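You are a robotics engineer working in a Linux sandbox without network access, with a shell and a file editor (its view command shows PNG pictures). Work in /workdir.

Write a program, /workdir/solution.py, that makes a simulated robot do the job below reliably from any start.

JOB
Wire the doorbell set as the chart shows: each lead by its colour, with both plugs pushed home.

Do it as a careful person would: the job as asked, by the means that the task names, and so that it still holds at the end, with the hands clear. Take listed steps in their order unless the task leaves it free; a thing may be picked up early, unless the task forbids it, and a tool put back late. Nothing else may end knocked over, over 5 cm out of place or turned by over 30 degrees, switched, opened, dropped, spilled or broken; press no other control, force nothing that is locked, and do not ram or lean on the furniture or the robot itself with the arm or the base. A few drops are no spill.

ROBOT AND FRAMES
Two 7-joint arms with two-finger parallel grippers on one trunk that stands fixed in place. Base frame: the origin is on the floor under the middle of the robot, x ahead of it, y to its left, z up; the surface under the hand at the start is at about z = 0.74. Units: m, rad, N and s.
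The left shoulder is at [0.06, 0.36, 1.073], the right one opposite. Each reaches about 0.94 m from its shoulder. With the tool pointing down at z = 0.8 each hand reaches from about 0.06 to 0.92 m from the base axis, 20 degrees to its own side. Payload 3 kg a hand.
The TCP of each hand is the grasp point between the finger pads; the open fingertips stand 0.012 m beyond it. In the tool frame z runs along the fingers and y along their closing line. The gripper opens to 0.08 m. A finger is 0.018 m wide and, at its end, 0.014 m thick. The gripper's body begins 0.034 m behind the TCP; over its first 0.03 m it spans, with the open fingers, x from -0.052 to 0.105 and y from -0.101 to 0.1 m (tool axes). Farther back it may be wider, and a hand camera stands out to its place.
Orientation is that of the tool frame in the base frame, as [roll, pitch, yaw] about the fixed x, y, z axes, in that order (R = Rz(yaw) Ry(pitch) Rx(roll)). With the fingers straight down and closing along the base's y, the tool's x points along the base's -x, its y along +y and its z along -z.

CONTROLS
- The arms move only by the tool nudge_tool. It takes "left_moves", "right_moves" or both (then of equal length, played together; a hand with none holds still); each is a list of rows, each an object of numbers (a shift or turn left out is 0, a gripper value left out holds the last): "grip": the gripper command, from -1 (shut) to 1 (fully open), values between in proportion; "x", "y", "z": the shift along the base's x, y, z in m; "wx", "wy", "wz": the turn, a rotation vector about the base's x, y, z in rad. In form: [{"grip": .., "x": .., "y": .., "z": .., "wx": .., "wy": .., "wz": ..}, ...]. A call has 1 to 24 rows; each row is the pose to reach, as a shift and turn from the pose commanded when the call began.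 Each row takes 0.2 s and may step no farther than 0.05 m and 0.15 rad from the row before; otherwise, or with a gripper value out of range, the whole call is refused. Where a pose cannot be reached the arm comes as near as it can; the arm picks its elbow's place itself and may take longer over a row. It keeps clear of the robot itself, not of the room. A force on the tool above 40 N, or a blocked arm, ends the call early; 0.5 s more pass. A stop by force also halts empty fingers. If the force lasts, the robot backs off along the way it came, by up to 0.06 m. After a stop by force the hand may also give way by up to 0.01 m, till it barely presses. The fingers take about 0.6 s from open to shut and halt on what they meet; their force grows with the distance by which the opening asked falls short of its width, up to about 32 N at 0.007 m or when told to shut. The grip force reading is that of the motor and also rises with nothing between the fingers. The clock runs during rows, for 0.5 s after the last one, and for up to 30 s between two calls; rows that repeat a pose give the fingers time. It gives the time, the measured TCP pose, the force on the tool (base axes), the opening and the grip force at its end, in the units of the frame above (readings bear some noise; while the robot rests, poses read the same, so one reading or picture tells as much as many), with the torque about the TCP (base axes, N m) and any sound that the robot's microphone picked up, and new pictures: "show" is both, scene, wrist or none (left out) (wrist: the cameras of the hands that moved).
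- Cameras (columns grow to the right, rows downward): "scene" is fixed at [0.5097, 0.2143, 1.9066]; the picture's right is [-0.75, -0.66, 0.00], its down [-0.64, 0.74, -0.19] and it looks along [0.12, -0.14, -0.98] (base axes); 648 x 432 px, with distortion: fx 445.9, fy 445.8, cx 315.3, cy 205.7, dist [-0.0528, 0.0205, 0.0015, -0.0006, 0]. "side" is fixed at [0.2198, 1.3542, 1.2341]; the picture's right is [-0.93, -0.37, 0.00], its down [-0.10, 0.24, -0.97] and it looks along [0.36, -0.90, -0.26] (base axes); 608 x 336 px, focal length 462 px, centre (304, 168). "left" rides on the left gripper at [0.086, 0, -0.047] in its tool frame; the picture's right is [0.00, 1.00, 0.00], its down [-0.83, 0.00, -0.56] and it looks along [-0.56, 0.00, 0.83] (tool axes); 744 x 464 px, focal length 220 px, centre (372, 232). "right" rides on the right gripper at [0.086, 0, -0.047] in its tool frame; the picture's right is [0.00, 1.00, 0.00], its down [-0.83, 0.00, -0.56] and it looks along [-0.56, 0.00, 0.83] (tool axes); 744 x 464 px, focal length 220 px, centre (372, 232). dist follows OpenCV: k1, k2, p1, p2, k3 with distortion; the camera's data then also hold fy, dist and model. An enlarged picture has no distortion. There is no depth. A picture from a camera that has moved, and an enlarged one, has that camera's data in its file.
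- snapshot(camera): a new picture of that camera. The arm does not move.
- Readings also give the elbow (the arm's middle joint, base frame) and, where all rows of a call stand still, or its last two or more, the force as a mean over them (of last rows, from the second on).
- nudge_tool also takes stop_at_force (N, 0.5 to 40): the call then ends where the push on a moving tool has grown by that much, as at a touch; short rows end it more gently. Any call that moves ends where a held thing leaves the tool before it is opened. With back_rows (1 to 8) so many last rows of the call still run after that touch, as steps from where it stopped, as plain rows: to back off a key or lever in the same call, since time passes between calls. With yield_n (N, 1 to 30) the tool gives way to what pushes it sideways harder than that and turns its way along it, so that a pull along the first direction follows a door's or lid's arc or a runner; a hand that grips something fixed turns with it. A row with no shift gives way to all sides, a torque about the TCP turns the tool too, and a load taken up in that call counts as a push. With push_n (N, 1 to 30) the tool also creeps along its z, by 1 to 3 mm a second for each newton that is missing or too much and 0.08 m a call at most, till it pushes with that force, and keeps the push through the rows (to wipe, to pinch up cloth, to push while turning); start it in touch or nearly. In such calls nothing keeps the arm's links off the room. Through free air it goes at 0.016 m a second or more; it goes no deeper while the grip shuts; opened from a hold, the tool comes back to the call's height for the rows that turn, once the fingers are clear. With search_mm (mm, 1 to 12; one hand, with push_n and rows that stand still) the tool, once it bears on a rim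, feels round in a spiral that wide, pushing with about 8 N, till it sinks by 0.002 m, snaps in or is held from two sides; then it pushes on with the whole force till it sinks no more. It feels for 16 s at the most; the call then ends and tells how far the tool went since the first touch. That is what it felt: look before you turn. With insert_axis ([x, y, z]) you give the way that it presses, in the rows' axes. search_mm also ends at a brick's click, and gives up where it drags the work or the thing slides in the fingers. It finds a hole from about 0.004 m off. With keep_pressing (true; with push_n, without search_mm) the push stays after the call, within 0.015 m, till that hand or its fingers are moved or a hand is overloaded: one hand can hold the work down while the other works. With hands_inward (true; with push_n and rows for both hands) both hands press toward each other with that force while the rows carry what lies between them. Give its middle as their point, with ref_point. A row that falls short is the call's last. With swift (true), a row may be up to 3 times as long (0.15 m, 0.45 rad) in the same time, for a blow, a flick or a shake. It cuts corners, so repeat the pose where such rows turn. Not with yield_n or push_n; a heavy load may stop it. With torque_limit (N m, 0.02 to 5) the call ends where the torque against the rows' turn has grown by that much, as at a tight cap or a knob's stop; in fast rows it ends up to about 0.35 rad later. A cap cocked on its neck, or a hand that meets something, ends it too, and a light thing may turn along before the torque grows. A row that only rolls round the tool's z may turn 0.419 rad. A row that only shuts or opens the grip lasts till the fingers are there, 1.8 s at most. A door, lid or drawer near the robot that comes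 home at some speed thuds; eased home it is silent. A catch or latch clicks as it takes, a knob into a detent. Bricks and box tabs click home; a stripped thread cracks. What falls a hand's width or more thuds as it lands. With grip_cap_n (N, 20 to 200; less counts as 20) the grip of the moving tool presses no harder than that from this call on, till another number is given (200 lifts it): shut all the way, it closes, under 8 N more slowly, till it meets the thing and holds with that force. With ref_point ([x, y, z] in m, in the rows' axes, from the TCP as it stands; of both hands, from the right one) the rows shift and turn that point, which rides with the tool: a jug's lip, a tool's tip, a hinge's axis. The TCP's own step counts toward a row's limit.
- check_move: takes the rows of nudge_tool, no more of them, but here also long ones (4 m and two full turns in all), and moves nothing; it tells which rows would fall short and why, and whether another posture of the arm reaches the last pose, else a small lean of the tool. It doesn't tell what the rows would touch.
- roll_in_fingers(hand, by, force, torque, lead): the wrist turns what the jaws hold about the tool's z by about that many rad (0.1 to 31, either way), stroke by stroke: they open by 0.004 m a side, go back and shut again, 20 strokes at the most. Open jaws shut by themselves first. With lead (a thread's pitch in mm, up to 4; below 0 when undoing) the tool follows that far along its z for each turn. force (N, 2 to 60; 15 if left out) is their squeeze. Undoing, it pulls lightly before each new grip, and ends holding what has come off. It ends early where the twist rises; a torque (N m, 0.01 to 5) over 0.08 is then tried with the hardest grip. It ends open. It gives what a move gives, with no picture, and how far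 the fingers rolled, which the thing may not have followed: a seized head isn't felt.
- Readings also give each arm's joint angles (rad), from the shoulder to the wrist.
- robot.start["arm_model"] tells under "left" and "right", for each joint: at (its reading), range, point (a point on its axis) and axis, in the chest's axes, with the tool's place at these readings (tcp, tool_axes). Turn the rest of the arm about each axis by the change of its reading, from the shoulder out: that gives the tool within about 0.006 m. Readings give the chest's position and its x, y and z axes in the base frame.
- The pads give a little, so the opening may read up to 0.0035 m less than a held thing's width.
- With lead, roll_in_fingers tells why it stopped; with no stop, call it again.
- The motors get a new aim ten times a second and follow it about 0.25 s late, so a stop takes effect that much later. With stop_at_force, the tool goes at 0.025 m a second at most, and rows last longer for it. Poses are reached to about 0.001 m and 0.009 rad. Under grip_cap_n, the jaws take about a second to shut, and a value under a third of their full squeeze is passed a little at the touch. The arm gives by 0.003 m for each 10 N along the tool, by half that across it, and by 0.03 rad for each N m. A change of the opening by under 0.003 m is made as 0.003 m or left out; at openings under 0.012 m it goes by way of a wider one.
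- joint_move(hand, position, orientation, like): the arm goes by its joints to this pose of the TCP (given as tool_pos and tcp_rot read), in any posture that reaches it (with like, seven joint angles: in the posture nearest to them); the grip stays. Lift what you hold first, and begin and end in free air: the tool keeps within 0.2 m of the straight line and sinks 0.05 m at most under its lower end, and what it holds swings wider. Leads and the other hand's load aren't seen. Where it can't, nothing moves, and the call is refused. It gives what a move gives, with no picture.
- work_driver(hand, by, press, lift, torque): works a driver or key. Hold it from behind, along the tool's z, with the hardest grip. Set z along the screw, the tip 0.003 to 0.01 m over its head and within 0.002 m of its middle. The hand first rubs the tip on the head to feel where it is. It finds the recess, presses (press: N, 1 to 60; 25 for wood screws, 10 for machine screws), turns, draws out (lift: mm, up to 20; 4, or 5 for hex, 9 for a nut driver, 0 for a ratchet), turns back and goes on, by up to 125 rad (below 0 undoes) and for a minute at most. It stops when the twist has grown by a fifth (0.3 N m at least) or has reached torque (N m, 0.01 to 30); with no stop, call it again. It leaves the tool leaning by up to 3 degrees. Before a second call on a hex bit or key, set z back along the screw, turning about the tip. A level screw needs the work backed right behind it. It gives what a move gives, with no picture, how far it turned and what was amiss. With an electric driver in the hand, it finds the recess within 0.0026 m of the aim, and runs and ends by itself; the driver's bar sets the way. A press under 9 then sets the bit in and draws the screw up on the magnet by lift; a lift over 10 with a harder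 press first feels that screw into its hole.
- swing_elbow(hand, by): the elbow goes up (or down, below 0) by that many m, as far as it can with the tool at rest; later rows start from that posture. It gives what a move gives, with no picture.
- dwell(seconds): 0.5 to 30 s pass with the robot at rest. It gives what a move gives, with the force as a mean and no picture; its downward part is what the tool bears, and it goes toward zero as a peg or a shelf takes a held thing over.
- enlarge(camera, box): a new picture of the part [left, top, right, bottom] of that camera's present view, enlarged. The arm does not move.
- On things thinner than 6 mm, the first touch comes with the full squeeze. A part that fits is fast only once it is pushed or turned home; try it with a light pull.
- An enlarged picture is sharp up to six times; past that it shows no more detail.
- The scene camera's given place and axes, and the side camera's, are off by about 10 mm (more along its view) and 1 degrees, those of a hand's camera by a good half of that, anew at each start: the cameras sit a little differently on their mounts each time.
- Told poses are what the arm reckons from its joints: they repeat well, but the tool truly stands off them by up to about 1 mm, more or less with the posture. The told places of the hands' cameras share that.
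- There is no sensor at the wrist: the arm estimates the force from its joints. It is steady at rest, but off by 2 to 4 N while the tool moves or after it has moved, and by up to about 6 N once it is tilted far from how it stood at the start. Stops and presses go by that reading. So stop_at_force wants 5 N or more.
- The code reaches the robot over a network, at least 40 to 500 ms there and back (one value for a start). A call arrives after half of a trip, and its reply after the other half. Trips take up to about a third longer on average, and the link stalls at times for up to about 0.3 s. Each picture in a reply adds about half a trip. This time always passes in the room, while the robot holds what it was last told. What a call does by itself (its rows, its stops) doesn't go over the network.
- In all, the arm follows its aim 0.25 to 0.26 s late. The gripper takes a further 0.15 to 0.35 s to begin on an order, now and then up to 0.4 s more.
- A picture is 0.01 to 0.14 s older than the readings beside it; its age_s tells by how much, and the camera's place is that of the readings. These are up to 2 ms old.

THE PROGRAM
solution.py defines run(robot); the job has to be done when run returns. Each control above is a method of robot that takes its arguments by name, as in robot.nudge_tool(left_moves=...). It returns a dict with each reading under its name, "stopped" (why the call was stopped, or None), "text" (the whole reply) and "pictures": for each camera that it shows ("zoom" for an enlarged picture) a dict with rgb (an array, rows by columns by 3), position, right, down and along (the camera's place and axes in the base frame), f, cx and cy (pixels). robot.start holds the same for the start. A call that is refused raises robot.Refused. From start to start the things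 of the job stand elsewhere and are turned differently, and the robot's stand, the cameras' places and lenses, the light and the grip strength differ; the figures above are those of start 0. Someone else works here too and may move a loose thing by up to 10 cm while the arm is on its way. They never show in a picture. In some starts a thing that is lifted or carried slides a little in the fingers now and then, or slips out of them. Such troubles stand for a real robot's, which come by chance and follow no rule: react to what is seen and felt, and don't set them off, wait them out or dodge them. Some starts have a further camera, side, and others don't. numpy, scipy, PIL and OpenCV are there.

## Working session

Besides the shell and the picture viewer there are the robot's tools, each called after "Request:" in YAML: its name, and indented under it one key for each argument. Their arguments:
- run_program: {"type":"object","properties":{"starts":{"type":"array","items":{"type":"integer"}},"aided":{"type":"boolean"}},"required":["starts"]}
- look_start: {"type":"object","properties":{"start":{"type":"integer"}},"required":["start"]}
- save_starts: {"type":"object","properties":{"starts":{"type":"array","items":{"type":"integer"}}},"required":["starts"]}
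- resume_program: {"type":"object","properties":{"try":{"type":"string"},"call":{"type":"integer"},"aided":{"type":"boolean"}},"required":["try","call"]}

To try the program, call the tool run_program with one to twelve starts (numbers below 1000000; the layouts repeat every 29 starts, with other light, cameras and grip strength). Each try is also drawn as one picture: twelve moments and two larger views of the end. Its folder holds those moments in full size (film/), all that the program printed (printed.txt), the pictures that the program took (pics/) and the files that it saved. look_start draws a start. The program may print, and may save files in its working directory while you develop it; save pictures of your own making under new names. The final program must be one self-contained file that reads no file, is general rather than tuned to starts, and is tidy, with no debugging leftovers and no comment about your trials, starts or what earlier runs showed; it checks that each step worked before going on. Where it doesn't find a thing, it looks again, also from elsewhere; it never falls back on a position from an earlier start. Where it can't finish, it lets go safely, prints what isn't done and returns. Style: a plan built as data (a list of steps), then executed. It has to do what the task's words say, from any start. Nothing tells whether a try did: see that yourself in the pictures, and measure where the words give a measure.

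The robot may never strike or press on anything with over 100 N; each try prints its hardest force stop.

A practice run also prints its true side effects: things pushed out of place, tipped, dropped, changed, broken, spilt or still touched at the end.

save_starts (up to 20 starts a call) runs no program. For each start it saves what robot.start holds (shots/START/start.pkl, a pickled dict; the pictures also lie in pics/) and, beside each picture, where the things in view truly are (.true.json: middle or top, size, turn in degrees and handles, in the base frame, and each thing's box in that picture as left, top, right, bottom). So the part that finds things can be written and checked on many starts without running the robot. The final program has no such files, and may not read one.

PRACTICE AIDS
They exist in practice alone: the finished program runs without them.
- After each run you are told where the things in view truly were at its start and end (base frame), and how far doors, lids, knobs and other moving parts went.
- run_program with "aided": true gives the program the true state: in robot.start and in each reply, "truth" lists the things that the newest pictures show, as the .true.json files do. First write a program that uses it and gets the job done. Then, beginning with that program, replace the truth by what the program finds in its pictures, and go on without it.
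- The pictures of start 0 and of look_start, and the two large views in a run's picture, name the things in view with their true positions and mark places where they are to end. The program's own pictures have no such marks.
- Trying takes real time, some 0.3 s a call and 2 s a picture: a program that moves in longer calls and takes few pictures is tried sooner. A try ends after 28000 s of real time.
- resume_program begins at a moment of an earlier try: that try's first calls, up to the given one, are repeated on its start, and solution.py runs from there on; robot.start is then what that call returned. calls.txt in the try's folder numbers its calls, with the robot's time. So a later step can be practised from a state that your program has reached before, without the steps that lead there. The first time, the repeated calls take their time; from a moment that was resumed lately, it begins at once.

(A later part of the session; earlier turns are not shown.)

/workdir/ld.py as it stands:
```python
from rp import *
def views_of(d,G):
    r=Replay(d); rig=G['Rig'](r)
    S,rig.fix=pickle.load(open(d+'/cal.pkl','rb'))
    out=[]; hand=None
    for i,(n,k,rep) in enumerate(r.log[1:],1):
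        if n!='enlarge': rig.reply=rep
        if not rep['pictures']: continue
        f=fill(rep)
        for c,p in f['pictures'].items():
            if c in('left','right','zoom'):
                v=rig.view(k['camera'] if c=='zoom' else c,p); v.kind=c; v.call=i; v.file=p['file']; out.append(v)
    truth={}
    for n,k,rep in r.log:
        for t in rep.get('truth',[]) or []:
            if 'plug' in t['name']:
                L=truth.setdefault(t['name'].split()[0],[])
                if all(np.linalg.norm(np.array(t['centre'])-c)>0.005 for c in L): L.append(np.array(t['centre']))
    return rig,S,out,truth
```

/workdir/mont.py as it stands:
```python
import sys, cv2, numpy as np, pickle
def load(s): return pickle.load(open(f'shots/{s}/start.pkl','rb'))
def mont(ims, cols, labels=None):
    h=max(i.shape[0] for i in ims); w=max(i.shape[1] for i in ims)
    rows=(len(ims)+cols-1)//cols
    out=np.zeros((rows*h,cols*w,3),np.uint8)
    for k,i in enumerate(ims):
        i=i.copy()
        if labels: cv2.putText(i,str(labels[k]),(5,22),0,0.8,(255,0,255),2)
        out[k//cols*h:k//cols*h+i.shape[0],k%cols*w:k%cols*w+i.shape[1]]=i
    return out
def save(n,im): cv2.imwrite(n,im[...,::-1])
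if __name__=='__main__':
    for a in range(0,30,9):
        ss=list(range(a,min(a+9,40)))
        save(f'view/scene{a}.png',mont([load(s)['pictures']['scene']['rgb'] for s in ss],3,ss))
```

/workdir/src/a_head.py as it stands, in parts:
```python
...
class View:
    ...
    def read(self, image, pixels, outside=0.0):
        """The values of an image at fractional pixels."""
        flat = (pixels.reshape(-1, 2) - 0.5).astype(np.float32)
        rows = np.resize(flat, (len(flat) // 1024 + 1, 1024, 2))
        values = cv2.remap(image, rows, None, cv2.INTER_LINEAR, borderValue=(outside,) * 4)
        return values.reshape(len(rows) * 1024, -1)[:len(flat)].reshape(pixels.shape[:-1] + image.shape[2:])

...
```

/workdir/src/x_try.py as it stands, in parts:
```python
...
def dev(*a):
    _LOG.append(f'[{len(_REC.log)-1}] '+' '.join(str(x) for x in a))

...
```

View /workdir/view/a.png

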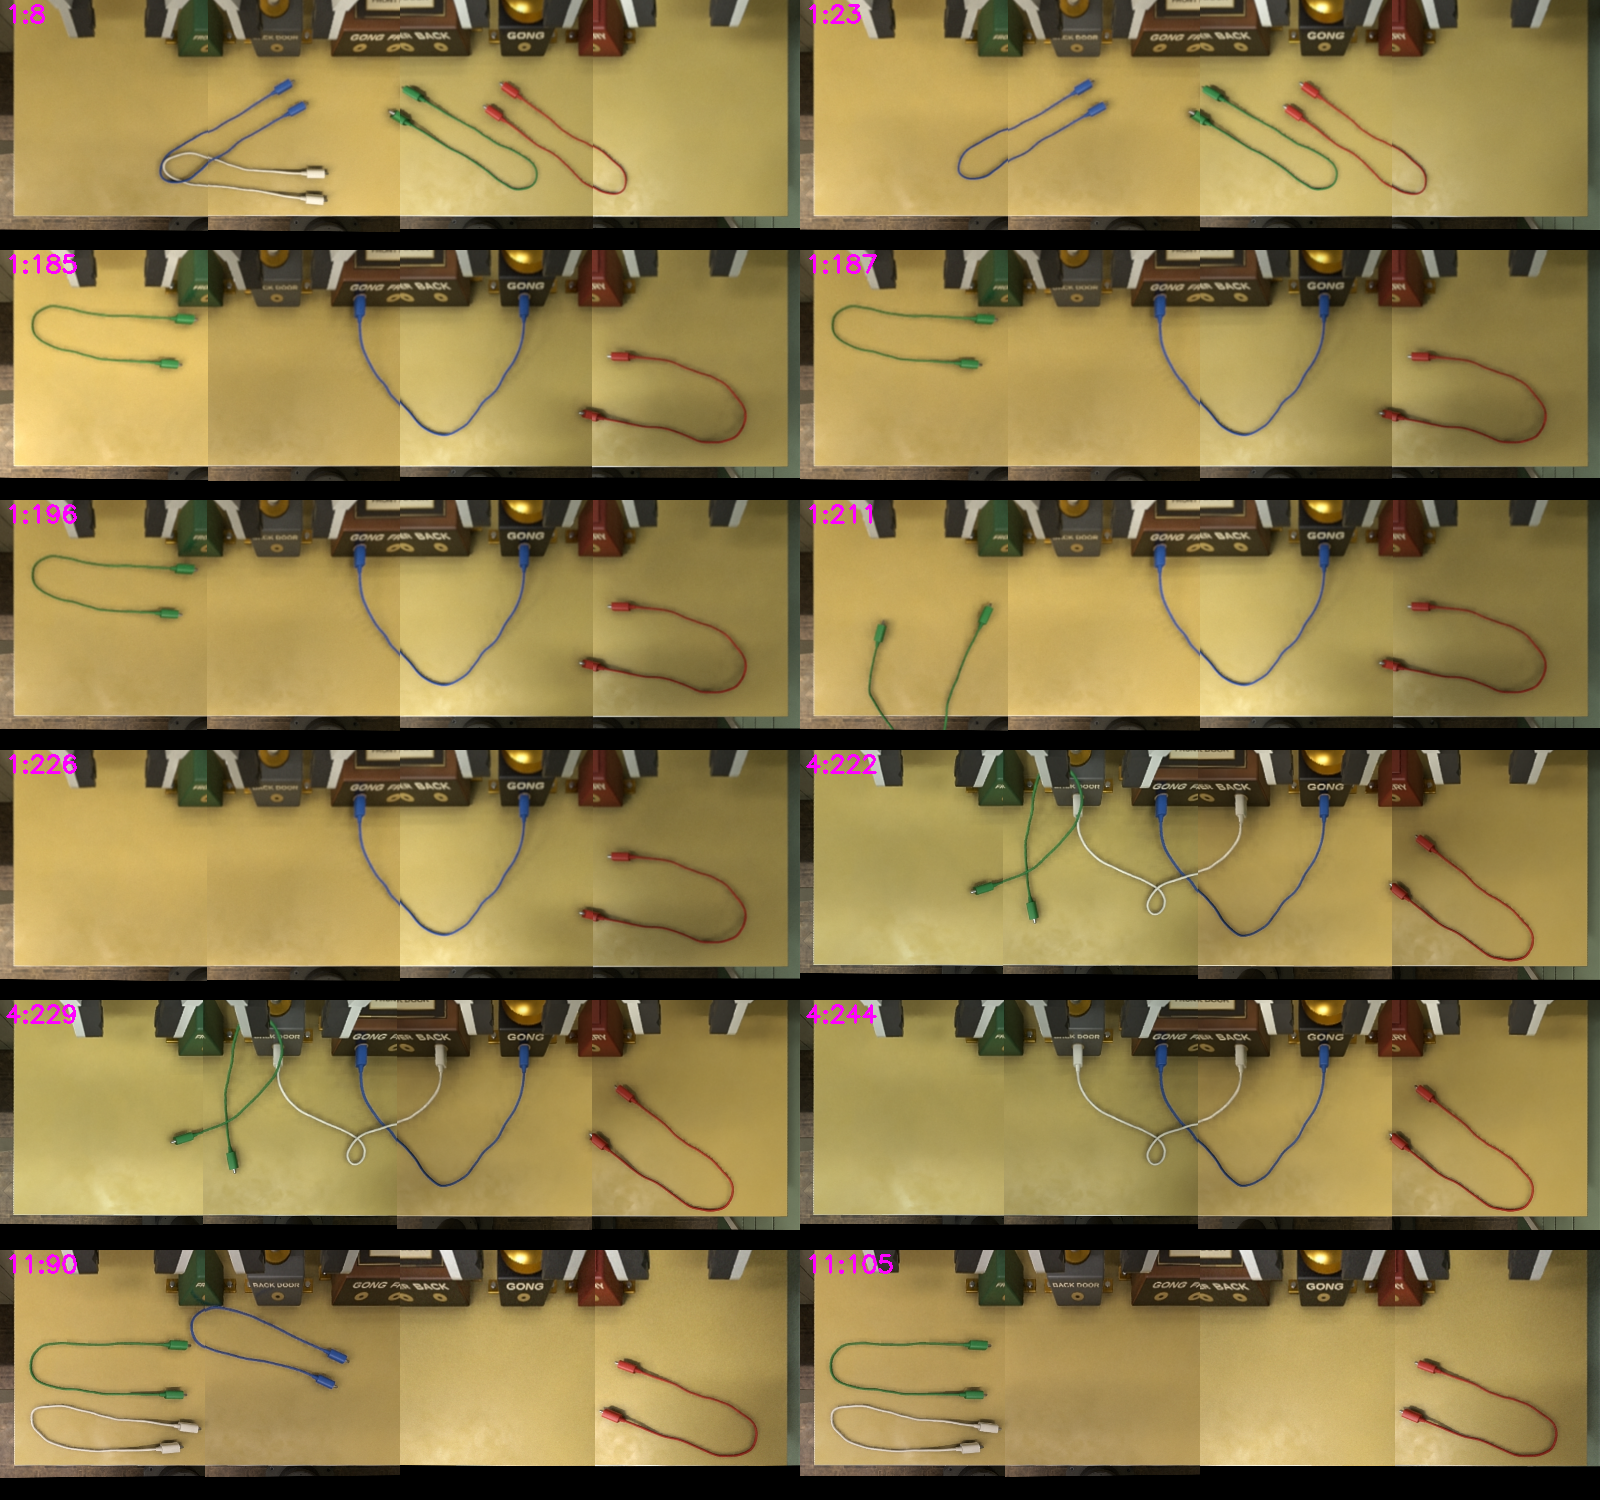

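```bash
cd /workdir && cat > t26.py <<'E'
"""every haul: handle depth along the true cable and result"""
import sys,glob,re
for d in sorted(glob.glob(f'runs/{sys.argv[1]}_*'),key=lambda s:int(s.split('start')[1])):
    L=open(d+'/dev.txt').read().splitlines(); print(d)
    for i,l in enumerate(L):
        if '# haul' in l or '# tug' in l:
            col=l.split()[3]; out=''
            for m in L[i+1:]:
                if 'FAIL' in m: out=m.split('FAIL')[1][:40]; break
                if 'lies '+col in m: out=re.sub(r'array|[\(\)]| +(?=[ \]\-,])','',m.split(col)[1]); break
                if '# ' in m: out='?'; break
            print('  ',re.sub(r' +',' ',re.sub(r't=\d+','',l.replace('# ',''))),'->',re.sub(r'(\.\d\d)\d',r'\1',out))
E
python3 t26.py 011 | sed -E 's/(\.[0-9][0-9])[0-9]/\1/g' | cut -c1-150
```

```text
runs/011_start0
   [8] haul white [0.66 0.25 2.97] 0.3 left 0.0 [ 0.56 0.37 -1.57] ->  [[-0.01, 0.06, 0.07], [-0.,-0.03, 0.04]]
   [23] tug green [ 0.67 -0.05 2.09] 0.2 left sides 0.2 [ 0.56 -0.05 2.09] ->  [[ 0.39, 0.03,-2.70], [ 0.41,-0.11,-2.62]]
   [38] haul green [ 0.70 -0.27 -2.91] 6.1 right 0.0 [ 0.70 -0.09 -1.2 ] ->  [[ 0.47,-0.03, 0.24], [0.43, 0.04, 0.53]]
   [56] haul green [ 0.60 0.15 -2.69] 2.5 left 0.0 [ 0.70 0.37 -1.57] ->  [[-0.01,-0.01, 0.08], [-0.04, 0.03, 0.18]]
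   [71] haul red [ 0.53 -0.42 2.54] 0.2 right 0.0 [ 0.64 -0.38 1.05 ] ->  [[ 0.00, 0.01,-0.10], [ 0.00,-0.08,-0.16]]
   [88] haul blue [0.87 0.48 0.87] 10.7 left 0.35 [ 0.64 0.05 -1.05 ] ->  [[-0.23, 0.07, 1.10], [0., 0.08, 0.91]]
   [103] haul blue [ 0.51 0.10 -2.95] 2.6 left 0.0 [ 0.64 0.05 -1.05 ] ->  [[ 0.02,-0.02, 0.04], [-0.07,-0.06,-0.09]]
   [120] haul blue [0.58 0.29 2.56] 0.3 left 0.0 [ 0.64 0.05 -1.05 ] ->  [[-0.00, 0.05, 0.28], [-0.01,-0.05,-0.05]]
   [188] haul white [0.57 0.63 3.09] 0.7 left 0.0 [ 0.64 0.18 -1.2 ] ->  [[-0.00, 0.04,-0.25], [-0.00,-0.05,-0.21]]
   [237] haul green [ 0.71 0.64 -2.95] 0.3 left 0.0 [ 0.64 0.33 -1.05 ] ->  the left hand did not arrive
   [246] haul green [ 0.68 0.63 -2.37 ] 1.3 left 0.0 [ 0.64 0.33 -1.05 ] ->  [[-0.04,-0.05, 0.11], [0., 0.02, 0.22]]
runs/011_start1
   [8] haul white [0.54 0.35 1.52] 8.3 left 0.0 [ 0.56 0.41 -1.57] ->  no hand can get at the white lead
   [31] haul green [ 0.55 -0.22 2.92] 1.2 left 0.0 [ 0.70 0.41 -1.72] ->  [[ 0.01, 0.06,-0.05], [-0.01,-0.01,-0.08]]
   [48] haul red [ 0.53 -0.37 2.34] 0.3 right 0.0 [ 0.64 -0.34 1.05 ] ->  [[-0.00,-0.03, 0.05], [-0.04, 0.12, 0.13]]
   [65] haul red [ 0.52 -0.57 3.00] 0.8 right 0.0 [ 0.66 -0.34 1.2 ] ->  the right hand did not arrive
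   [74] haul red [ 0.52 -0.57 2.98] 1.8 right 0.0 [ 0.66 -0.34 1.2 ] ->  [[-0.01, 0.06, 0.30], [-0.01,-0.05, 0.50]]
   [89] haul blue [ 0.57 0.45 -2.79] 0.3 left 0.0 [ 0.64 0.10 -1.05 ] ->  [[-0.01, 0.06, 0.03], [ 0.,-0.03,-0.05]]
   [187] haul green [0.68 0.52 1.57] 7.7 left 0.0 [ 0.64 0.37 -1.05 ] ->  the lead is not squarely between the fi
   [196] haul green [0.76 0.53 1.57] 3.2 left 0.0 [ 0.64 0.37 -1.05 ] ->  [[-0.01, 0.03, 0.52], [-0.19, 0.09, 0.86]]
   [211] haul green [0.50 0.47 2.94 ] 4.1 left 0.0 [ 0.64 0.37 -1.05 ] ->  the green lead is not to be seen
runs/011_start3
   [8] haul white [0.39 0.11 1.68] 1.0 left 0.0 [ 0.46 0.27 -1.42] ->  the lead is not squarely between the fi
   [18] haul white [0.41 0.09 2.61 ] 1.1 left 0.0 [ 0.46 0.27 -1.57] ->  [[-0.04, 0.07, 0.11], [-0.00, 0.01,-0.15]]
   [33] haul white [ 0.44 0.54 -2.45] 0.9 left 0.0 [ 0.46 0.24 -1.57] ->  [[ 0.02, 0.03,-0.04], [ 0.02,-0.03, 0.08]]
   [48] haul green [ 0.39 -0.53 1.09] 9.2 right 0.0 [0.47 0.10 1.8 ] ->  [[ 0.24,-0.02,-2.92], [ 0.12,-0.14,-2.92]]
   [64] haul green [ 0.44 -0.10 1.57] 5.6 left 0.0 [ 0.58 0.24 -1.57] ->  [[ 0.02,-0.01,-0.06], [-0.01, 0.04,-0.34]]
   [80] haul red [ 0.60 -0.48 2.79] 0.5 right 0.0 [ 0.54 -0.49 1.05 ] ->  [[ 0.00,-0.02, 0.03], [-0.02, 0.05,-0.04]]
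   [95] haul blue [ 0.62 0.3 -2.90] 22.7 left 0.0 [ 0.54 -0.07 -1.2 ] ->  the fingers met something on their way 
   [104] haul blue [ 0.62 0.30 -2.78] 28.2 left 0.2 [ 0.54 -0.07 -1.2 ] ->  the fingers met something on their way 
   [111] haul blue [ 0.62 0.30 -2.75] 22.6 left 0.2 [ 0.54 -0.07 -1.2 ] ->  the fingers met something on their way 
   [118] haul blue [ 0.62 0.30 -2.75] 25.2 left 0.2 [ 0.56 -0.07 -1.05 ] ->  the fingers met something on their way 
   [125] haul blue [0.62 0.30 2.98] 25.6 left 0.0 [ 0.54 -0.04 -1.05 ] ->  the fingers met something on their way 
   [233] haul white [0.47 0.51 2.93] 1.9 left 0.0 [ 0.56 0.12 -1.2 ] ->  [[-0.02, 0.10,-0.14], [-0.01,-0.00,-0.13]]
   [248] haul white [ 0.46 0.36 -2.59] 1.6 left 0.0 [ 0.54 0.12 -1.05 ] ->  [[-0.03, 0.03,-0.19], [-0.03,-0.04,-0.04]]
   [299] haul green [ 0.58 -0.06 -2.82 ] 3.7 left 0.0 [ 0.54 0.23 -1.2 ] ->  the fingers met something on their way 
   [308] haul green [ 0.55 -0.07 -2.35] 5.2 left 0.0 [ 0.54 0.23 -1.2 ] -> ?
   [324] haul green [0.55 0.41 1.38] 0.1 left 0.0 [ 0.54 0.23 -1.05 ] ->  the fingers met something on their way 
   [332] haul green [0.43 0.41 0.88] 0.4 left 0.0 [ 0.54 0.23 -1.2 ] ->  [[-0.01,-0.02, 0.05], [-0.01, 0.,-0.36]]
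   [347] haul green [0.46 0.48 2.93] 1.2 left 0.0 [ 0.54 0.20 -1.2 ] ->  [[ 0.01,-0.03, 0.21], [ 0.00, 0.02,-0.3]]
runs/011_start4
   [8] haul white [0.48 0.24 2.80] 0.4 left 0.0 [ 0.46 0.27 -1.57] ->  the lead is not squarely between the fi
   [18] haul white [0.45 0.23 1.12] 1.6 left 0.0 [ 0.46 0.27 -1.57] ->  [[0.02, 0.02, 0.13], [-0.03,-0.06, 0.00]]
   [33] haul green [ 0.52 -0.57 -3.05] 6.3 right 0.0 [ 0.47 -0.10 -1.8 ] ->  [[ 0.38,-0.06,-0.21], [ 0.36,-0.14,-0.22]]
   [51] haul green [0.54 0.15 2.78] 0.2 left 0.0 [ 0.58 0.27 -1.57] ->  [[-0.01, 0.06, 0.02], [-0.00,-0.02, 0.07]]
   [66] haul red [ 0.60 -0.45 -2.78] 0.2 right 0.0 [ 0.54 -0.49 1.05 ] ->  [[-0.01, 0.02,-0.15], [-0.01,-0.07,-0.12]]
   [81] haul blue [ 0.64 0.14 -3.06] 2.0 left 0.35 [ 0.54 -0.04 -1.05 ] ->  [[ 0.01, 0.01,-0.19], [-0.01,-0.03,-0.14]]
   [130] haul white [0.50 0.52 1.94] 0.6 left 0.0 [ 0.54 0.09 -1.2 ] ->  [[-0.00, 0.05,-0.17], [ 0.00, 0.01,-0.01]]
   [208] haul green [0.59 0.54 3.09] 0.6 left 0.0 [ 0.54 0.23 -1.05 ] ->  [[-0.03,-0., 2.88], [ 0.02,-0.07,-1.86]]
   [222] haul green [0.62 0.11 2.43] 5.7 left 0.0 [ 0.54 0.23 -1.05 ] ->  the fingers met something on their way 
   [229] haul green [0.60 0.18 3.09] 6.3 left 0.0 [ 0.54 0.23 -1.05 ] ->  the green lead is not to be seen
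runs/011_start5
   [8] haul white [0.50 0.10 2.55] 1.0 left 0.0 [ 0.56 0.27 -1.57] ->  [[-0.03, 0.07, 0.03], [ 0.01, 0.01,-0.02]]
   [23] haul green [ 0.72 -0.47 2.94] 9.3 right 0.35 [0.56 0.16 1.5 ] ->  [[ 0.10,-0.12, 2.91], [ 0.13,-0.17, 3.00]]
   [39] haul green [ 0.55 -0.10 -2.81 ] 2.7 left 0.0 [ 0.70 0.27 -1.57] ->  [[-0.00,-0.00, 0.03], [-0.01, 0.07, 0.17]]
   [56] haul red [ 0.50 -0.33 -2.95] 3.2 right 0.0 [ 0.64 -0.49 1.05 ] ->  the fingers met something on their way 
   [66] haul red [ 0.50 -0.26 3.10] 3.7 right 0.0 [ 0.64 -0.49 1.05 ] ->  [[-0.06, 0.07, 0.45], [-0.01,-0.02,-0.18]]
   [84] haul red [ 0.55 -0.71 1.38] 2.6 right 0.0 [ 0.66 -0.49 1.2 ] -> ?
   [101] haul red [ 0.83 -0.65 2.62] 3.7 right 0.35 [ 0.64 -0.49 1.05 ] ->  the right hand did not arrive
   [108] haul red [ 0.71 -0.23 -2.93 ] 1.8 right 0.0 [ 0.64 -0.46 1.05 ] ->  [[-0.02,-0.04, 0.17], [0.01, 0.03, 0.10]]
   [124] haul blue [ 0.72 0.25 -3.1 ] 1.5 left 0.35 [ 0.64 -0.04 -1.05 ] ->  [[0.00, 0.05, 0.23], [-0.01,-0.05,-0.04]]
   [173] haul white [0.53 0.52 0.81] 0.3 left 0.0 [ 0.64 0.09 -1.05 ] ->  [[-0.00, 0.06, 0.04], [-0.00,-0.02, 0.11]]
   [222] haul green [0.72 0.53 2.66] 1.2 left 0.0 [ 0.64 0.22 -1.05 ] ->  [[0.01, 0.00, 0.1], [-0.03, 0.06, 0.06]]
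runs/011_start7
   [8] haul white [0.66 0.19 2.27] 6.7 left 0.0 [ 0.56 0.37 -1.57] ->  the lead is not squarely between the fi
   [18] haul white [0.62 0.21 1.21] 10.0 left 0.0 [ 0.56 0.37 -1.57] ->  the lead is not squarely between the fi
   [28] haul white [0.67 0.18 1.85] 10.3 left 0.35 [ 0.56 0.37 -1.57] ->  the lead is not squarely between the fi
   [38] haul white [0.64 0.22 2.99] 9.6 left 0.2 [ 0.56 0.37 -1.57] ->  [[0.41, 0.08, 0.18], [0.38, 0.13, 0.04]]
   [53] haul white [0.61 0.17 1.69] 9.7 right 0.0 [ 0.71 -0.00 -0.9 ] ->  [[0.39, 0.16, 0.59], [0.35, 0.06, 0.74]]
   [69] haul green [ 0.59 -0.26 2.68 ] 2.0 left 0.35 [ 0.68 0.37 -1.42] ->  [[-0.02, 0.05, 0.08], [0.00, 0.02, 0.20]]
   [86] haul red [ 0.75 -0.45 -2.80] 1.6 right 0.35 [ 0.64 -0.38 1.05 ] ->  [[0.00, 0.03, 0.05], [0.00, 0.00, 0.13]]
   [101] haul blue [ 0.70 0.17 -2.88] 6.0 left 0.0 [ 0.66 0.08 -1.05 ] ->  [[-0.01, 0.01,-0.27], [-0.09, 0.07,-0.09]]
   [118] haul blue [ 0.50 0.31 -3.01] 3.7 left 0.0 [ 0.66 0.05 -1.05 ] ->  [[-0.05, 0.06,-0.13], [ 0.00,-0.00,-0.33]]
   [135] haul blue [0.5 0.29 0.79] 5.6 left 0.0 [ 0.66 0.08 -1.2 ] ->  [[-0.01, 0.05,-0.28], [-0.05, 0.08,-0.34]]
   [150] haul blue [ 0.56 0.32 -2.43] 3.5 left 0.0 [ 0.66 0.08 -1.05 ] ->  [[-0.02, 0.01, 0.05], [-0.03, 0.06,-0.12]]
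   [217] haul white [0.6 0.22 2.67] 0.7 left 0.0 [ 0.64 0.18 -1.05 ] ->  [[-0.01, 0.07, 0.12], [-0.00,-0.03, 0.02]]
   [282] haul green [0.63 0.62 0.92 ] 0.3 left 0.0 [ 0.64 0.32 -1.05 ] ->  [[-0., 0.01,-0.14], [-0.01,-0.06,-0.14]]
runs/011_start8
   [8] haul white [0.48 0.18 1.33] 4.4 left 0.0 [ 0.46 0.32 -1.57] ->  [[ 0.03,-0.00,-0.11], [-0.05,-0.06, 0.07]]
   [23] haul white [0.53 0.55 1.87] 1.6 left 0.0 [ 0.46 0.32 -1.42] ->  [[-0.01, 0.06, 0.14], [-0.00,-0.03, 0.18]]
   [38] haul green [ 0.51 -0.33 2.60] 2.5 left 0.35 [ 0.60 0.32 -1.42] ->  [[ 0.01,-0.02, 0.60], [-0.04, 0.05, 0.96]]
   [54] haul green [0.55 0.56 0.95] 0.9 left 0.0 [ 0.60 0.32 -1.72] ->  [[-0.03, 0.03, 0.61], [-0.03,-0.02, 0.59]]
   [69] haul red [ 0.59 -0.50 0. ] 0.3 right 0.0 [ 0.54 -0.43 1.05 ] ->  [[-0.00, 0.05, 0.04], [-0.01,-0.03, 0.07]]
   [149] haul white [ 0.42 0.58 -2.96] 0.5 left 0.0 [ 0.54 0.14 -1.2 ] ->  [[-0.01,-0.02,-0.08], [ 0.00, 0.06,-0.20]]
   [211] haul green [0.65 0.57 2.88] 0.2 left 0.0 [ 0.54 0.27 -1.05 ] ->  [[-0.03, 0.02, 0.69], [-0.03,-0.04, 1.06]]
   [226] haul green [ 0.41 0.50 -2.49] 0.0 left 0.0 [ 0.54 0.27 -1.05 ] ->  [[-0.02, 0.03, 0.62], [-0.02,-0.05, 0.76]]
   [243] haul green [ 0.42 0.50 -2.56] 0.1 left 0.0 [ 0.54 0.27 -1.05 ] ->  [[-0.03, 0.01, 0.60], [-0.02,-0.05, 0.72]]
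   [260] haul green [ 0.41 0.50 -2.58] 0.1 left 0.0 [ 0.54 0.27 -1.05 ] ->  [[-0.05, 0.01, 1.02], [-0.04,-0.06, 1.07]]
   [277] haul green [ 0.40 0.50 -2.53] 0.7 left 0.0 [ 0.54 0.27 -1.05 ] ->  [[-0.04,-0.04, 1.13], [-0.04, 0.03, 0.99]]
runs/011_start11
   [8] haul white [ 0.69 0.26 -3.06] 0.2 left 0.0 [ 0.56 0.27 -1.57] ->  [[ 0.01,-0.00,-0.14], [-0.01,-0.04, 0.09]]
   [23] haul green [ 0.56 -0.41 2.68] 6.2 right 0.0 [0.56 0.11 1.5 ] ->  [[ 0.16,-0.15, 2.94], [ 0.16,-0.05, 2.93]]
   [41] haul green [ 0.56 -0.15 -3.00] 1.6 left 0.0 [ 0.66 0.27 -1.57] ->  [[-0.01,-0.07,-0.00], [-0.00, 0.01,-0.08]]
   [58] haul red [ 0.58 -0.55 3.01] 0.3 right 0.0 [ 0.64 -0.48 1.05 ] ->  [[ 0.00, 0.01,-0.06], [-0.02,-0.08,-0.15]]
   [75] haul red [ 0.50 -0.71 2.33] 1.3 right 0.0 [ 0.62 -0.51 1.2 ] ->  [[-0.03,-0.04, 0.16], [-0.05, 0.04, 0.11]]
   [90] haul blue [0.67 0.08 1.32] 12.3 left 0.0 [ 0.64 -0.04 -1.05 ] ->  the blue lead is not to be seen
   [137] haul white [0.58 0.53 2.74] 2.7 left 0.0 [ 0.64 0.11 -1.2 ] ->  [[-0.05, 0.08,-0.16], [-0.10,-0.03, 0.23]]
   [152] haul white [0.54 0.39 2.94] 0.2 left 0.0 [ 0.64 0.08 -1.05 ] ->  the left hand did not arrive
   [161] haul white [0.54 0.39 2.94] 1.2 left 0.0 [ 0.64 0.08 -1.05 ] ->  the lead is not squarely between the fi
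   [171] haul white [ 0.51 0.39 -2.60] 1.3 left 0.0 [ 0.64 0.08 -1.05 ] ->  the lead is not squarely between the fi
   [183] haul white [0.65 0.40 1.6 ] 11.3 left 0.0 [ 0.64 0.08 -1.05 ] ->  [[-0.02,-0.00,-0.27], [ 0.00,-0.03, 0.06]]
runs/011_start17
   [8] haul white [ 0.58 0.32 -3.10] 1.7 left 0.0 [ 0.56 0.42 -1.57] ->  [[-0.00, 0.04,-0.09], [-0.00,-0.05, 0.00]]
   [23] haul green [ 0.50 -0.21 1.00] 8.9 left 0.0 [ 0.70 0.42 -1.57] ->  the lead is not squarely between the fi
   [33] haul green [ 0.52 -0.18 0.99] 10.6 left 0.0 [ 0.70 0.42 -1.57] -> ?
   [48] haul green [0.81 0.49 1.82] 2.9 left 0.0 [ 0.70 0.42 -1.72] ->  [[ 0.01, 0.03,-0.21], [-0.04,-0.03, 0.18]]
   [63] haul red [ 0.61 -0.29 -3.13 ] 0.2 right 0.0 [ 0.64 -0.33 1.05 ] ->  [[ 0.00, 0.02,-0.01], [-0.01,-0.06,-0.02]]
   [151] haul white [0.57 0.68 3.08] 0.5 left 0.0 [ 0.64 0.24 -1.2 ] ->  [[-0., 0.04,-0.22], [-0.01,-0.05,-0.13]]
   [200] haul green [0.76 0.68 2.88] 0.6 left 0.0 [ 0.64 0.37 -1.05 ] ->  [[-0.01,-0.05, 0.18], [-0.00, 0.02,-0.05]]
runs/011_start20
   [8] haul white [0.67 0.07 1.00] 11.6 left 0.2 [ 0.56 0.42 -1.57] ->  [[0.19, 0.03, 0.26], [-0.28,-0.03,-2.43]]
   [23] haul white [0.69 0.49 1.73] 2.3 left 0.0 [ 0.56 0.42 -1.72] ->  [[-0.00, 0.02, 0.14], [-0.02,-0.01, 0.11]]
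   [38] haul green [ 0.62 -0.25 2.55] 5.9 left 0.35 [ 0.70 0.39 -1.42] ->  [[0.04, 0.00, 0.04], [-0.00, 0.06, 0.01]]
   [54] haul red [ 0.68 -0.41 3.10] 0.3 right 0.0 [ 0.64 -0.34 1.05 ] ->  [[ 0.00, 0.03,-0.00], [-0.01,-0.06,-0.07]]
   [71] haul blue [0.52 0.37 0.88] 0.5 left 0.0 [ 0.64 0.10 -1.2 ] ->  the lead is not squarely between the fi
   [80] haul blue [0.52 0.38 0.78] 1.5 left 0.0 [ 0.64 0.10 -1.2 ] ->  [[-0.00,-0.01,-0.07], [-0.00, 0.06,-0.11]]
   [163] haul white [0.62 0.68 2.66] 0.5 left 0.0 [ 0.64 0.24 -1.05 ] ->  [[-0.01,-0.03, 0.04], [-0.02, 0.04, 0.29]]
   [212] haul green [ 0.54 0.59 -2.52] 0.4 left 0.0 [ 0.64 0.38 -1.05 ] ->  [[-0.00, 0.09, 0.27], [0., 0.02, 0.31]]
   [229] haul green [ 0.51 0.60 -2.50] 0.7 left 0.0 [ 0.66 0.38 -1.05 ] ->  [[ 0.01,-0.00, 0.06], [0.00, 0.10, 0.28]]
   [246] haul green [ 0.53 0.60 -2.48] 1.4 left 0.0 [ 0.64 0.41 -1.05 ] ->  the lead is not squarely between the fi
   [257] haul green [ 0.53 0.61 -2.49] 2.4 left 0.0 [ 0.62 0.41 -1.2 ] ->  [[-0.03, 0.07, 0.06], [-0.04,-0.01,-0.02]]
runs/011_start23
   [8] haul white [ 0.44 -0.00 1.96] 5.3 left 0.0 [ 0.51 0.27 -1.57] ->  [[-0.16, 0.08, 0.28], [ 0.04,-0.03, 0.11]]
   [23] haul white [ 0.45 0.52 -2.91] 3.0 left 0.0 [ 0.51 0.27 -1.57] -> ?
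   [38] haul white [ 0.45 0.52 -2.77] 1.2 left 0.0 [ 0.51 0.27 -1.42] ->  [[-0.01, 0.09, 0.47], [-0.07, 0.03,-0.36]]
   [55] haul white [ 0.48 0.53 -2.99] 1.7 left 0.0 [ 0.51 0.27 -1.42] ->  [[-0.00, 0.07, 0.48], [-0.05, 0.05,-0.28]]
   [72] haul green [ 0.63 -0.36 -2.61] 6.2 right 0.0 [ 0.52 -0.30 -1.8 ] ->  [[ 0.55,-0.11, 0.13], [ 0.54,-0.17, 0.25]]
   [89] haul green [ 0.59 -0.05 2.78 ] 2.8 left 0.0 [ 0.63 0.27 -1.57] ->  [[-0.01,-0.03, 0.79], [-0.01, 0.03, 0.35]]
   [106] haul green [ 0.63 0.53 -2.92] 2.7 left 0.0 [ 0.63 0.27 -1.57] ->  [[-0.02, 0.02, 0.7], [-0.02,-0.04, 0.75]]
   [123] haul green [0.65 0.53 2.76] 3.8 left 0.0 [ 0.65 0.27 -1.57] ->  [[-0.01,-0.02, 0.76], [-0.02, 0.05, 0.40]]
   [138] haul green [ 0.64 0.53 -2.86] 2.8 left 0.0 [ 0.65 0.27 -1.57] ->  [[-0.02,-0.02, 0.69], [-0.01, 0.04, 0.51]]
   [155] haul red [ 0.69 -0.52 2.96] 1.9 right 0.35 [ 0.59 -0.48 1.05 ] ->  [[ 0.00,-0.00, 0.02], [-0.01, 0.03,-0.04]]
   [170] tug blue [ 0.65 0.03 -1.96] 1.3 left ends 0.15 [ 0.51 0.03 -1.96] ->  [[-0.11,-0.03,-1.19], [-0.00, 0.12,-0.93]]
   [185] haul blue [0.59 0.23 1.28] 2.4 left 0.0 [ 0.59 -0.04 -1.05 ] ->  [[ 0.03,-0.02,-0.45], [-0.06,-0.08,-0.55]]
   [200] haul blue [0.52 0.18 2.48] 0.7 left 0.0 [ 0.61 -0.04 -1.05 ] ->  [[ 0.00, 0.05,-0.44], [-0.00,-0.01,-0.28]]
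   [357] haul white [0.44 0.49 1.73] 0.5 left 0.0 [ 0.59 0.08 -1.05 ] -> ?
   [372] haul white [ 0.68 0.16 -2.76] 6.8 left 0.35 [ 0.59 0.08 -1.05 ] ->  no hand can get at the white lead
   [416] haul green [0.68 0.53 3.06] 0.2 left 0.0 [ 0.59 0.22 -1.05 ] ->  [[-0.01, 0.02, 0.27], [-0.01,-0.06, 0.47]]
runs/011_start27
   [8] haul white [0.72 0.38 1.99] 0.6 left 0.0 [ 0.56 0.37 -1.57] ->  the lead is not squarely between the fi
   [17] haul white [ 0.69 0.39 -2.68] 1.9 left 0.0 [ 0.56 0.37 -1.57] ->  [[ 0.01,-0.04,-0.26], [-0.02,-0.06,-0.02]]
   [32] haul green [ 0.56 -0.29 1.67] 5.7 left 0.35 [ 0.70 0.37 -1.42] ->  [[0.01, 0.07, 0.39], [-0.08, 0.08, 0.06]]
   [48] haul green [0.74 0.41 2.02] 12.4 left 0.0 [ 0.70 0.37 -1.42] ->  [[-0.23,-0.07,-0.97], [-0.05, 0.23,-2.28]]
   [64] haul green [0.75 0.54 1.14] 3.8 left 0.0 [ 0.70 0.37 -1.42] ->  the fingers met something on their way 
   [72] haul green [0.75 0.52 1.50] 3.5 left 0.0 [ 0.70 0.37 -1.42] ->  the fingers met something on their way 
   [80] haul green [0.76 0.58 2.33] 6.0 left 0.0 [ 0.70 0.37 -1.42] ->  [[-0.12,-0.06, 0.31], [-0.01, 0.06,-0.22]]
   [95] haul red [ 0.72 -0.29 2.89] 1.6 right 0.35 [ 0.64 -0.39 1.05 ] ->  [[0.01, 0.01, 0.21], [-0.03, 0.05, 0.15]]
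   [174] haul white [0.59 0.62 2.25] 0.9 left 0.0 [ 0.66 0.19 -1.2 ] ->  [[ 0.01, 0.07,-0.21], [ 0.00, 0.00,-0.01]]
   [239] haul green [ 0.76 0.62 -2.38] 1.4 left 0.0 [ 0.64 0.33 -1.2 ] ->  [[ 0.00, 0.12,-0.75], [-0.15, 0.05,-0.20]]
   [255] haul green [0.76 0.63 0.95] 0.9 left 0.0 [ 0.64 0.33 -1.2 ] ->  the lead is not squarely between the fi
   [265] haul green [0.74 0.57 1.90] 0.5 left 0.0 [ 0.64 0.33 -1.2 ] ->  [[-0.02,-0., 0.44], [-0.09, 0.09,-0.13]]
   [280] haul green [0.53 0.53 1.42] 2.8 left 0.0 [ 0.64 0.36 -1.2 ] ->  [[-0.07, 0.06,-0.34], [-0.10,-0.01, 0.30]]
   [295] haul green [0.55 0.63 1.75 ] 1.9 left 0.0 [ 0.64 0.3 -1.2 ] ->  the lead is not squarely between the fi
```

```bash
cd /workdir && python3 sv.py 011_4:200:208 011_23:20:56 011_23:350:386 011_3:90:96 011_27:45:65 011_27:235:256; grep -A4 "^\[208\] # \|^\[357\] # \|^\[23\] # haul white" runs/011_start4/dev.txt runs/011_start23/dev.txt -h | cut -c1-150; grep -h -B1 "not squarely" runs/011*/dev.txt | grep shut
```

```text
[208] # haul green t=578 [0.594 0.542 3.093] 0.6 left 0.0 [ 0.549  0.23  -1.05 ]
[214] shut False 0.0006 0.0042 0.8 [0.4, 1.1, 1.3]
[216] carried None 0.0041 [1.8, 0.5, 0.2] []
[218] carried None 0.0042 [1.1, -1.0, 2.4] []
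[222] lies green [array([-0.036, -0.   ,  2.889]), array([ 0.022, -0.079, -1.864])]
--
[23] # haul white t=75 [ 0.454  0.526 -2.914] 3.0 left 0.0 [ 0.517  0.27  -1.571]
[29] shut False 0.0005 0.0031 24.6 [-1.1, -1.5, 1.0]
[31] carried None 0.0031 [-1.8, -0.5, -0.1] []
[33] carried None 0.0031 [-2.2, -0.9, 1.7] []
[38] # haul white t=120 [ 0.453  0.528 -2.778] 1.2 left 0.0 [ 0.517  0.27  -1.421]
--
[357] # haul white t=1075 [0.446 0.497 1.738] 0.5 left 0.0 [ 0.597  0.089 -1.05 ]
[363] shut False 0.0004 0.0031 23.9 [-0.2, -1.1, 2.7]
[365] carried None 0.0031 [-2.0, -0.7, 1.7] []
[367] carried None 0.0031 [-0.5, -1.2, 1.5] []
[372] # haul white t=1122 [ 0.68   0.16  -2.762] 6.8 left 0.35 [ 0.597  0.089 -1.05 ]
[193] shut False 0.0007 0.0061 0.1 [-0.2, -0.2, -2.1]
[167] shut False 0.0005 0.0 20.9 [0.8, 1.2, 0.8]
[178] shut False 0.0007 0.0 20.9 [1.1, 1.0, 0.4]
[29] shut False 0.0007 0.0182 0.2 [0.0, 1.8, 2.8]
[77] shut False 0.0005 0.01 0.0 [0.8, -1.1, 2.7]
[253] shut False 0.0005 0.011 0.1 [-0.1, 0.8, 3.1]
[14] shut False 0.0015 0.0186 2.6 [3.4, -0.3, 0.4]
[261] shut False 0.0014 0.0 33.7 [3.3, 2.2, 0.2]
[301] shut False 0.0016 0.0 30.0 [5.6, 0.8, 4.2]
[14] shut False -0.0003 0.0 19.9 [1.6, 1.1, 0.8]
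[14] shut False 0.0002 0.005 8.6 [0.1, 0.3, 1.1]
[14] shut False 0.0038 0.0 22.6 [1.1, 0.0, 1.0]
[24] shut False 0.0037 0.0 22.4 [0.8, -0.5, 2.7]
[34] shut False 0.0036 0.0 22.8 [-0.6, 0.4, 3.9]
[387] shut False -0.0001 0.0 22.8 [0.2, -1.3, 0.3]
```

View /workdir/view/a.png

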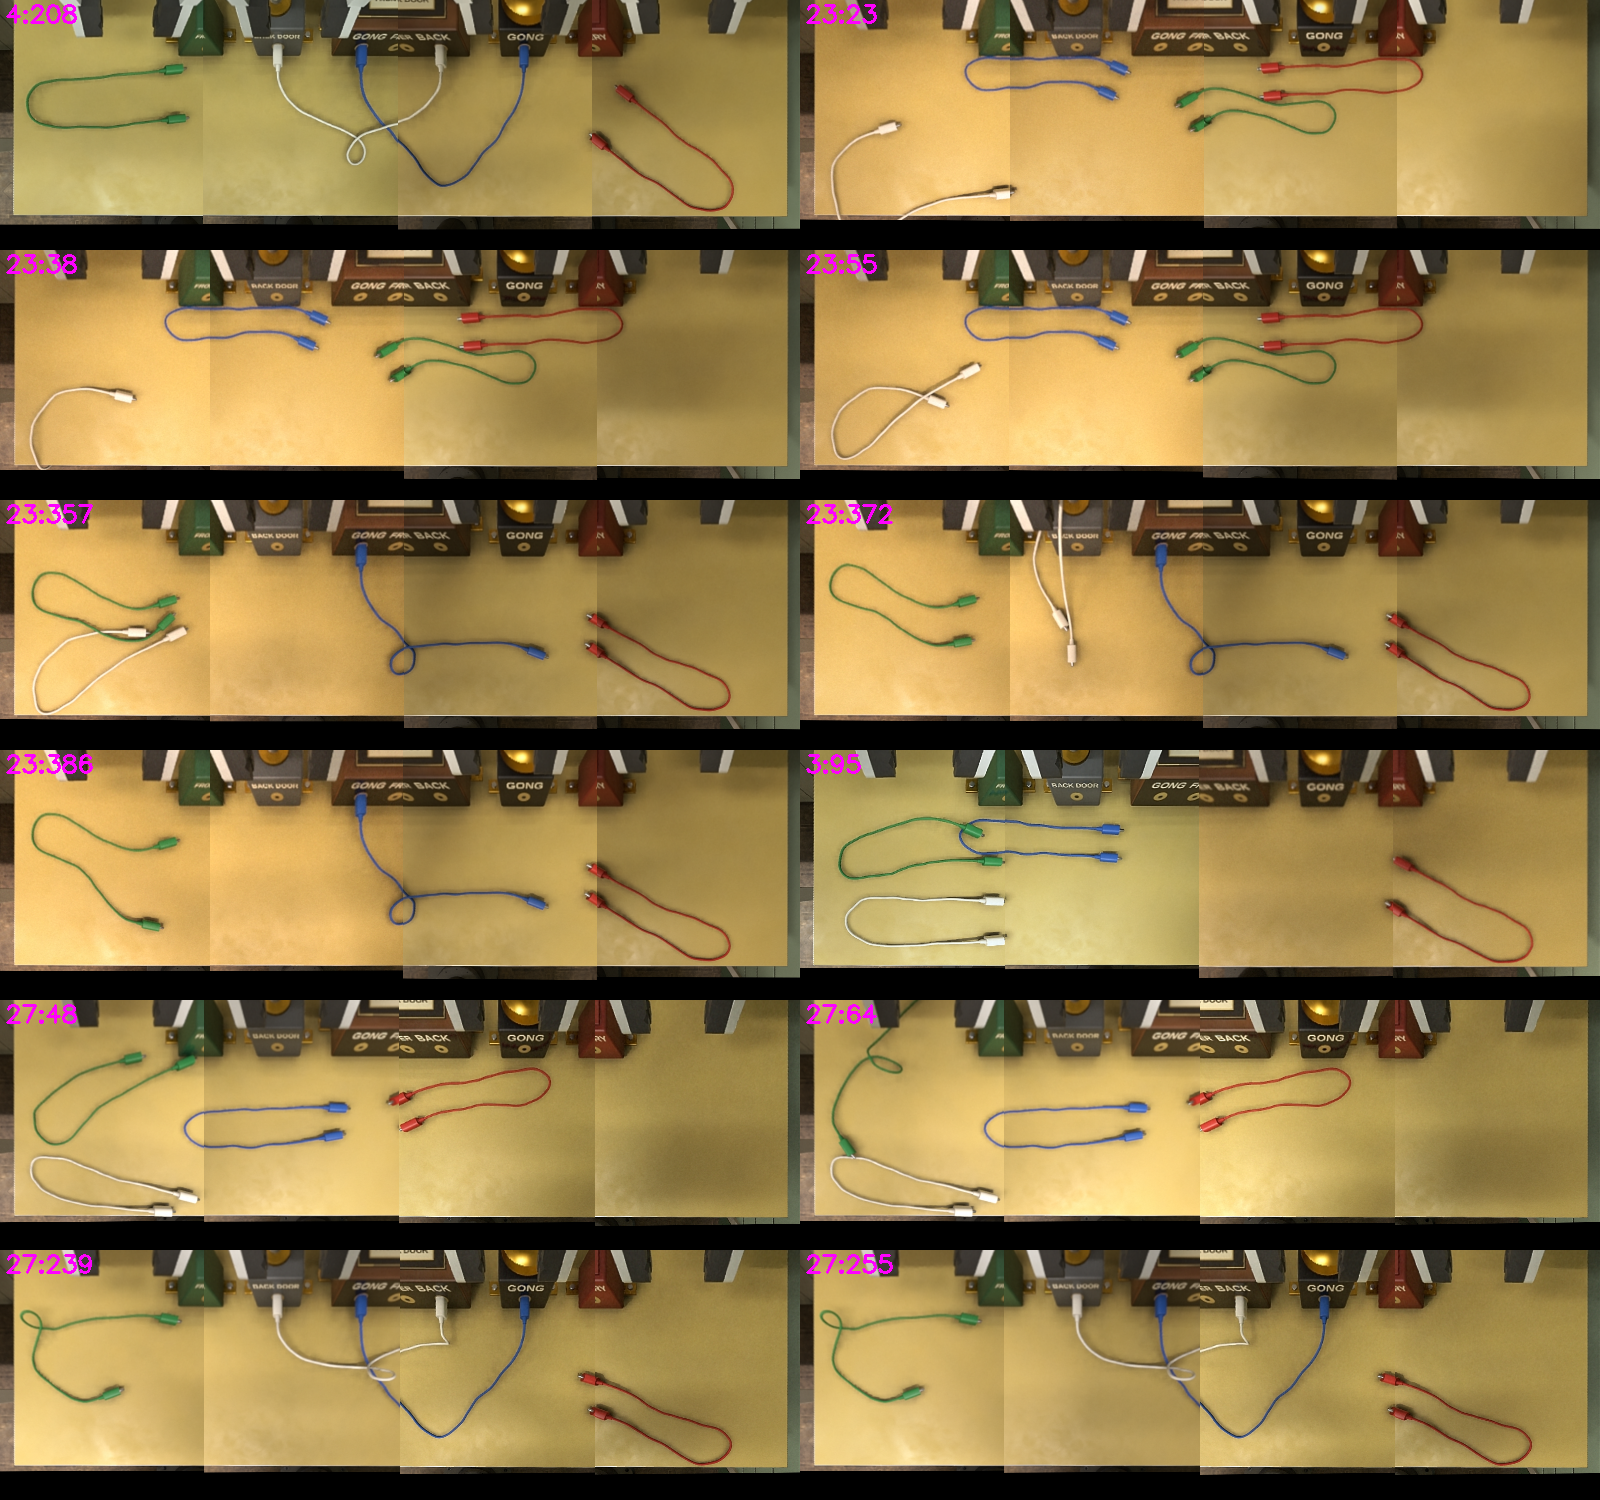

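```bash
cd /workdir && python3 - <<'E'
import pickle
for s,cs in ((4,(213,214,215,219,220)),(17,(29,30)),(20,(77,78)),(27,(14,15)),(23,(368,369,370,371))):
    log=pickle.load(open(f'runs/011_start{s}/log.pkl','rb'))
    for c in cs:
        n,k,r=log[c]
        print(s,c,n,{a:(len(b),b[-1].get('grip')) if isinstance(b,list) else b for a,b in k.items()},round(r['time_s']-log[c-1][2]['time_s'],1),r['stopped'],r['left_finger_gap'],r['left_gripper_force'],r['left_tool_pos'],[l for l in r['text'].splitlines() if not l.startswith(('left','right','time','chest','truth'))][:3] if c in(214,29) else '')
E
```

```text
4 213 nudge_tool {'show': 'none', 'left_moves': (6, None), 'stop_at_force': 5} 2.0 None 0.029 0.2 [0.5941, 0.5422, 0.7528] 
4 214 nudge_tool {'left_moves': (1, -1)} 1.2 stopped in row 1 (left hand): the force on the tool passed its limit at 40 N (the readings are from after the stop); the commanded pose is now the measured one 0.0042 0.8 [0.5941, 0.5413, 0.7531] ['stops so far: 2, the hardest at 40 N', 'stopped in row 1 (left hand): the force on the tool passed its limit at 40 N (the readings are from after the stop); the commanded pose is now the measured one']
4 215 nudge_tool {'show': 'none', 'left_moves': (22, None)} 5.3 None 0.0041 0.2 [0.5857, 0.3012, 1.1172] 
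4 219 nudge_tool {'show': 'none', 'left_moves': (5, None), 'stop_at_force': 6} 1.8 None 0.0042 1.1 [0.4167, 0.4588, 0.7555] 
4 220 nudge_tool {'show': 'none', 'left_moves': (8, None)} 2.4 None 0.0041 0.7 [0.4172, 0.4591, 0.8796] 
17 29 nudge_tool {'left_moves': (1, -1)} 1.4 stopped in row 1 (left hand): the force on the tool passed its limit at 40 N (the readings are from after the stop); the commanded pose is now the measured one 0.0182 0.2 [0.5003, -0.2184, 0.7527] ['stops so far: 1, the hardest at 40 N', 'stopped in row 1 (left hand): the force on the tool passed its limit at 40 N (the readings are from after the stop); the commanded pose is now the measured one']
17 30 nudge_tool {'show': 'none', 'left_moves': (8, None)} 2.4 None 0.0182 0.0 [0.4999, -0.2183, 0.8795] 
20 77 nudge_tool {'left_moves': (1, -1)} 1.1 stopped in row 1 (left hand): the force on the tool passed its limit at 40 N (the readings are from after the stop); the commanded pose is now the measured one 0.01 0.0 [0.5235, 0.3785, 0.7525] 
20 78 nudge_tool {'show': 'none', 'left_moves': (8, None)} 2.2 None 0.01 0.0 [0.5226, 0.379, 0.8789] 
27 14 nudge_tool {'left_moves': (1, -1)} 1.0 stopped in row 1 (left hand): the force on the tool passed its limit at 40 N (the readings are from after the stop); the commanded pose is now the measured one 0.0186 2.6 [0.7194, 0.3871, 0.7526] 
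27 15 nudge_tool {'show': 'none', 'left_moves': (8, None)} 2.2 None 0.0187 0.0 [0.7191, 0.387, 0.879] 
23 368 nudge_tool {'show': 'none', 'left_moves': (4, None), 'stop_at_force': 6} 1.7 None 0.0031 24.7 [0.4652, 0.3186, 0.7549] 
23 369 nudge_tool {'left_moves': (1, -0.4)} 1.5 None 0.0238 0.0 [0.4652, 0.3185, 0.7549] 
23 370 nudge_tool {'show': 'none', 'left_moves': (8, None)} 2.5 None 0.0238 0.4 [0.4658, 0.3185, 0.8795] 
23 371 nudge_tool {'show': 'wrist', 'left_moves': (10, -0.25), 'right_moves': (10, -0.25)} 2.9 None 0.0299 0.0 [0.645, 0.07, 0.9398] 
```

```bash
cd /workdir && python3 sv.py 011_4:140:195 011_23:200:262 011_27:180:225 011_20:175:212
```

```text
(no output)
```

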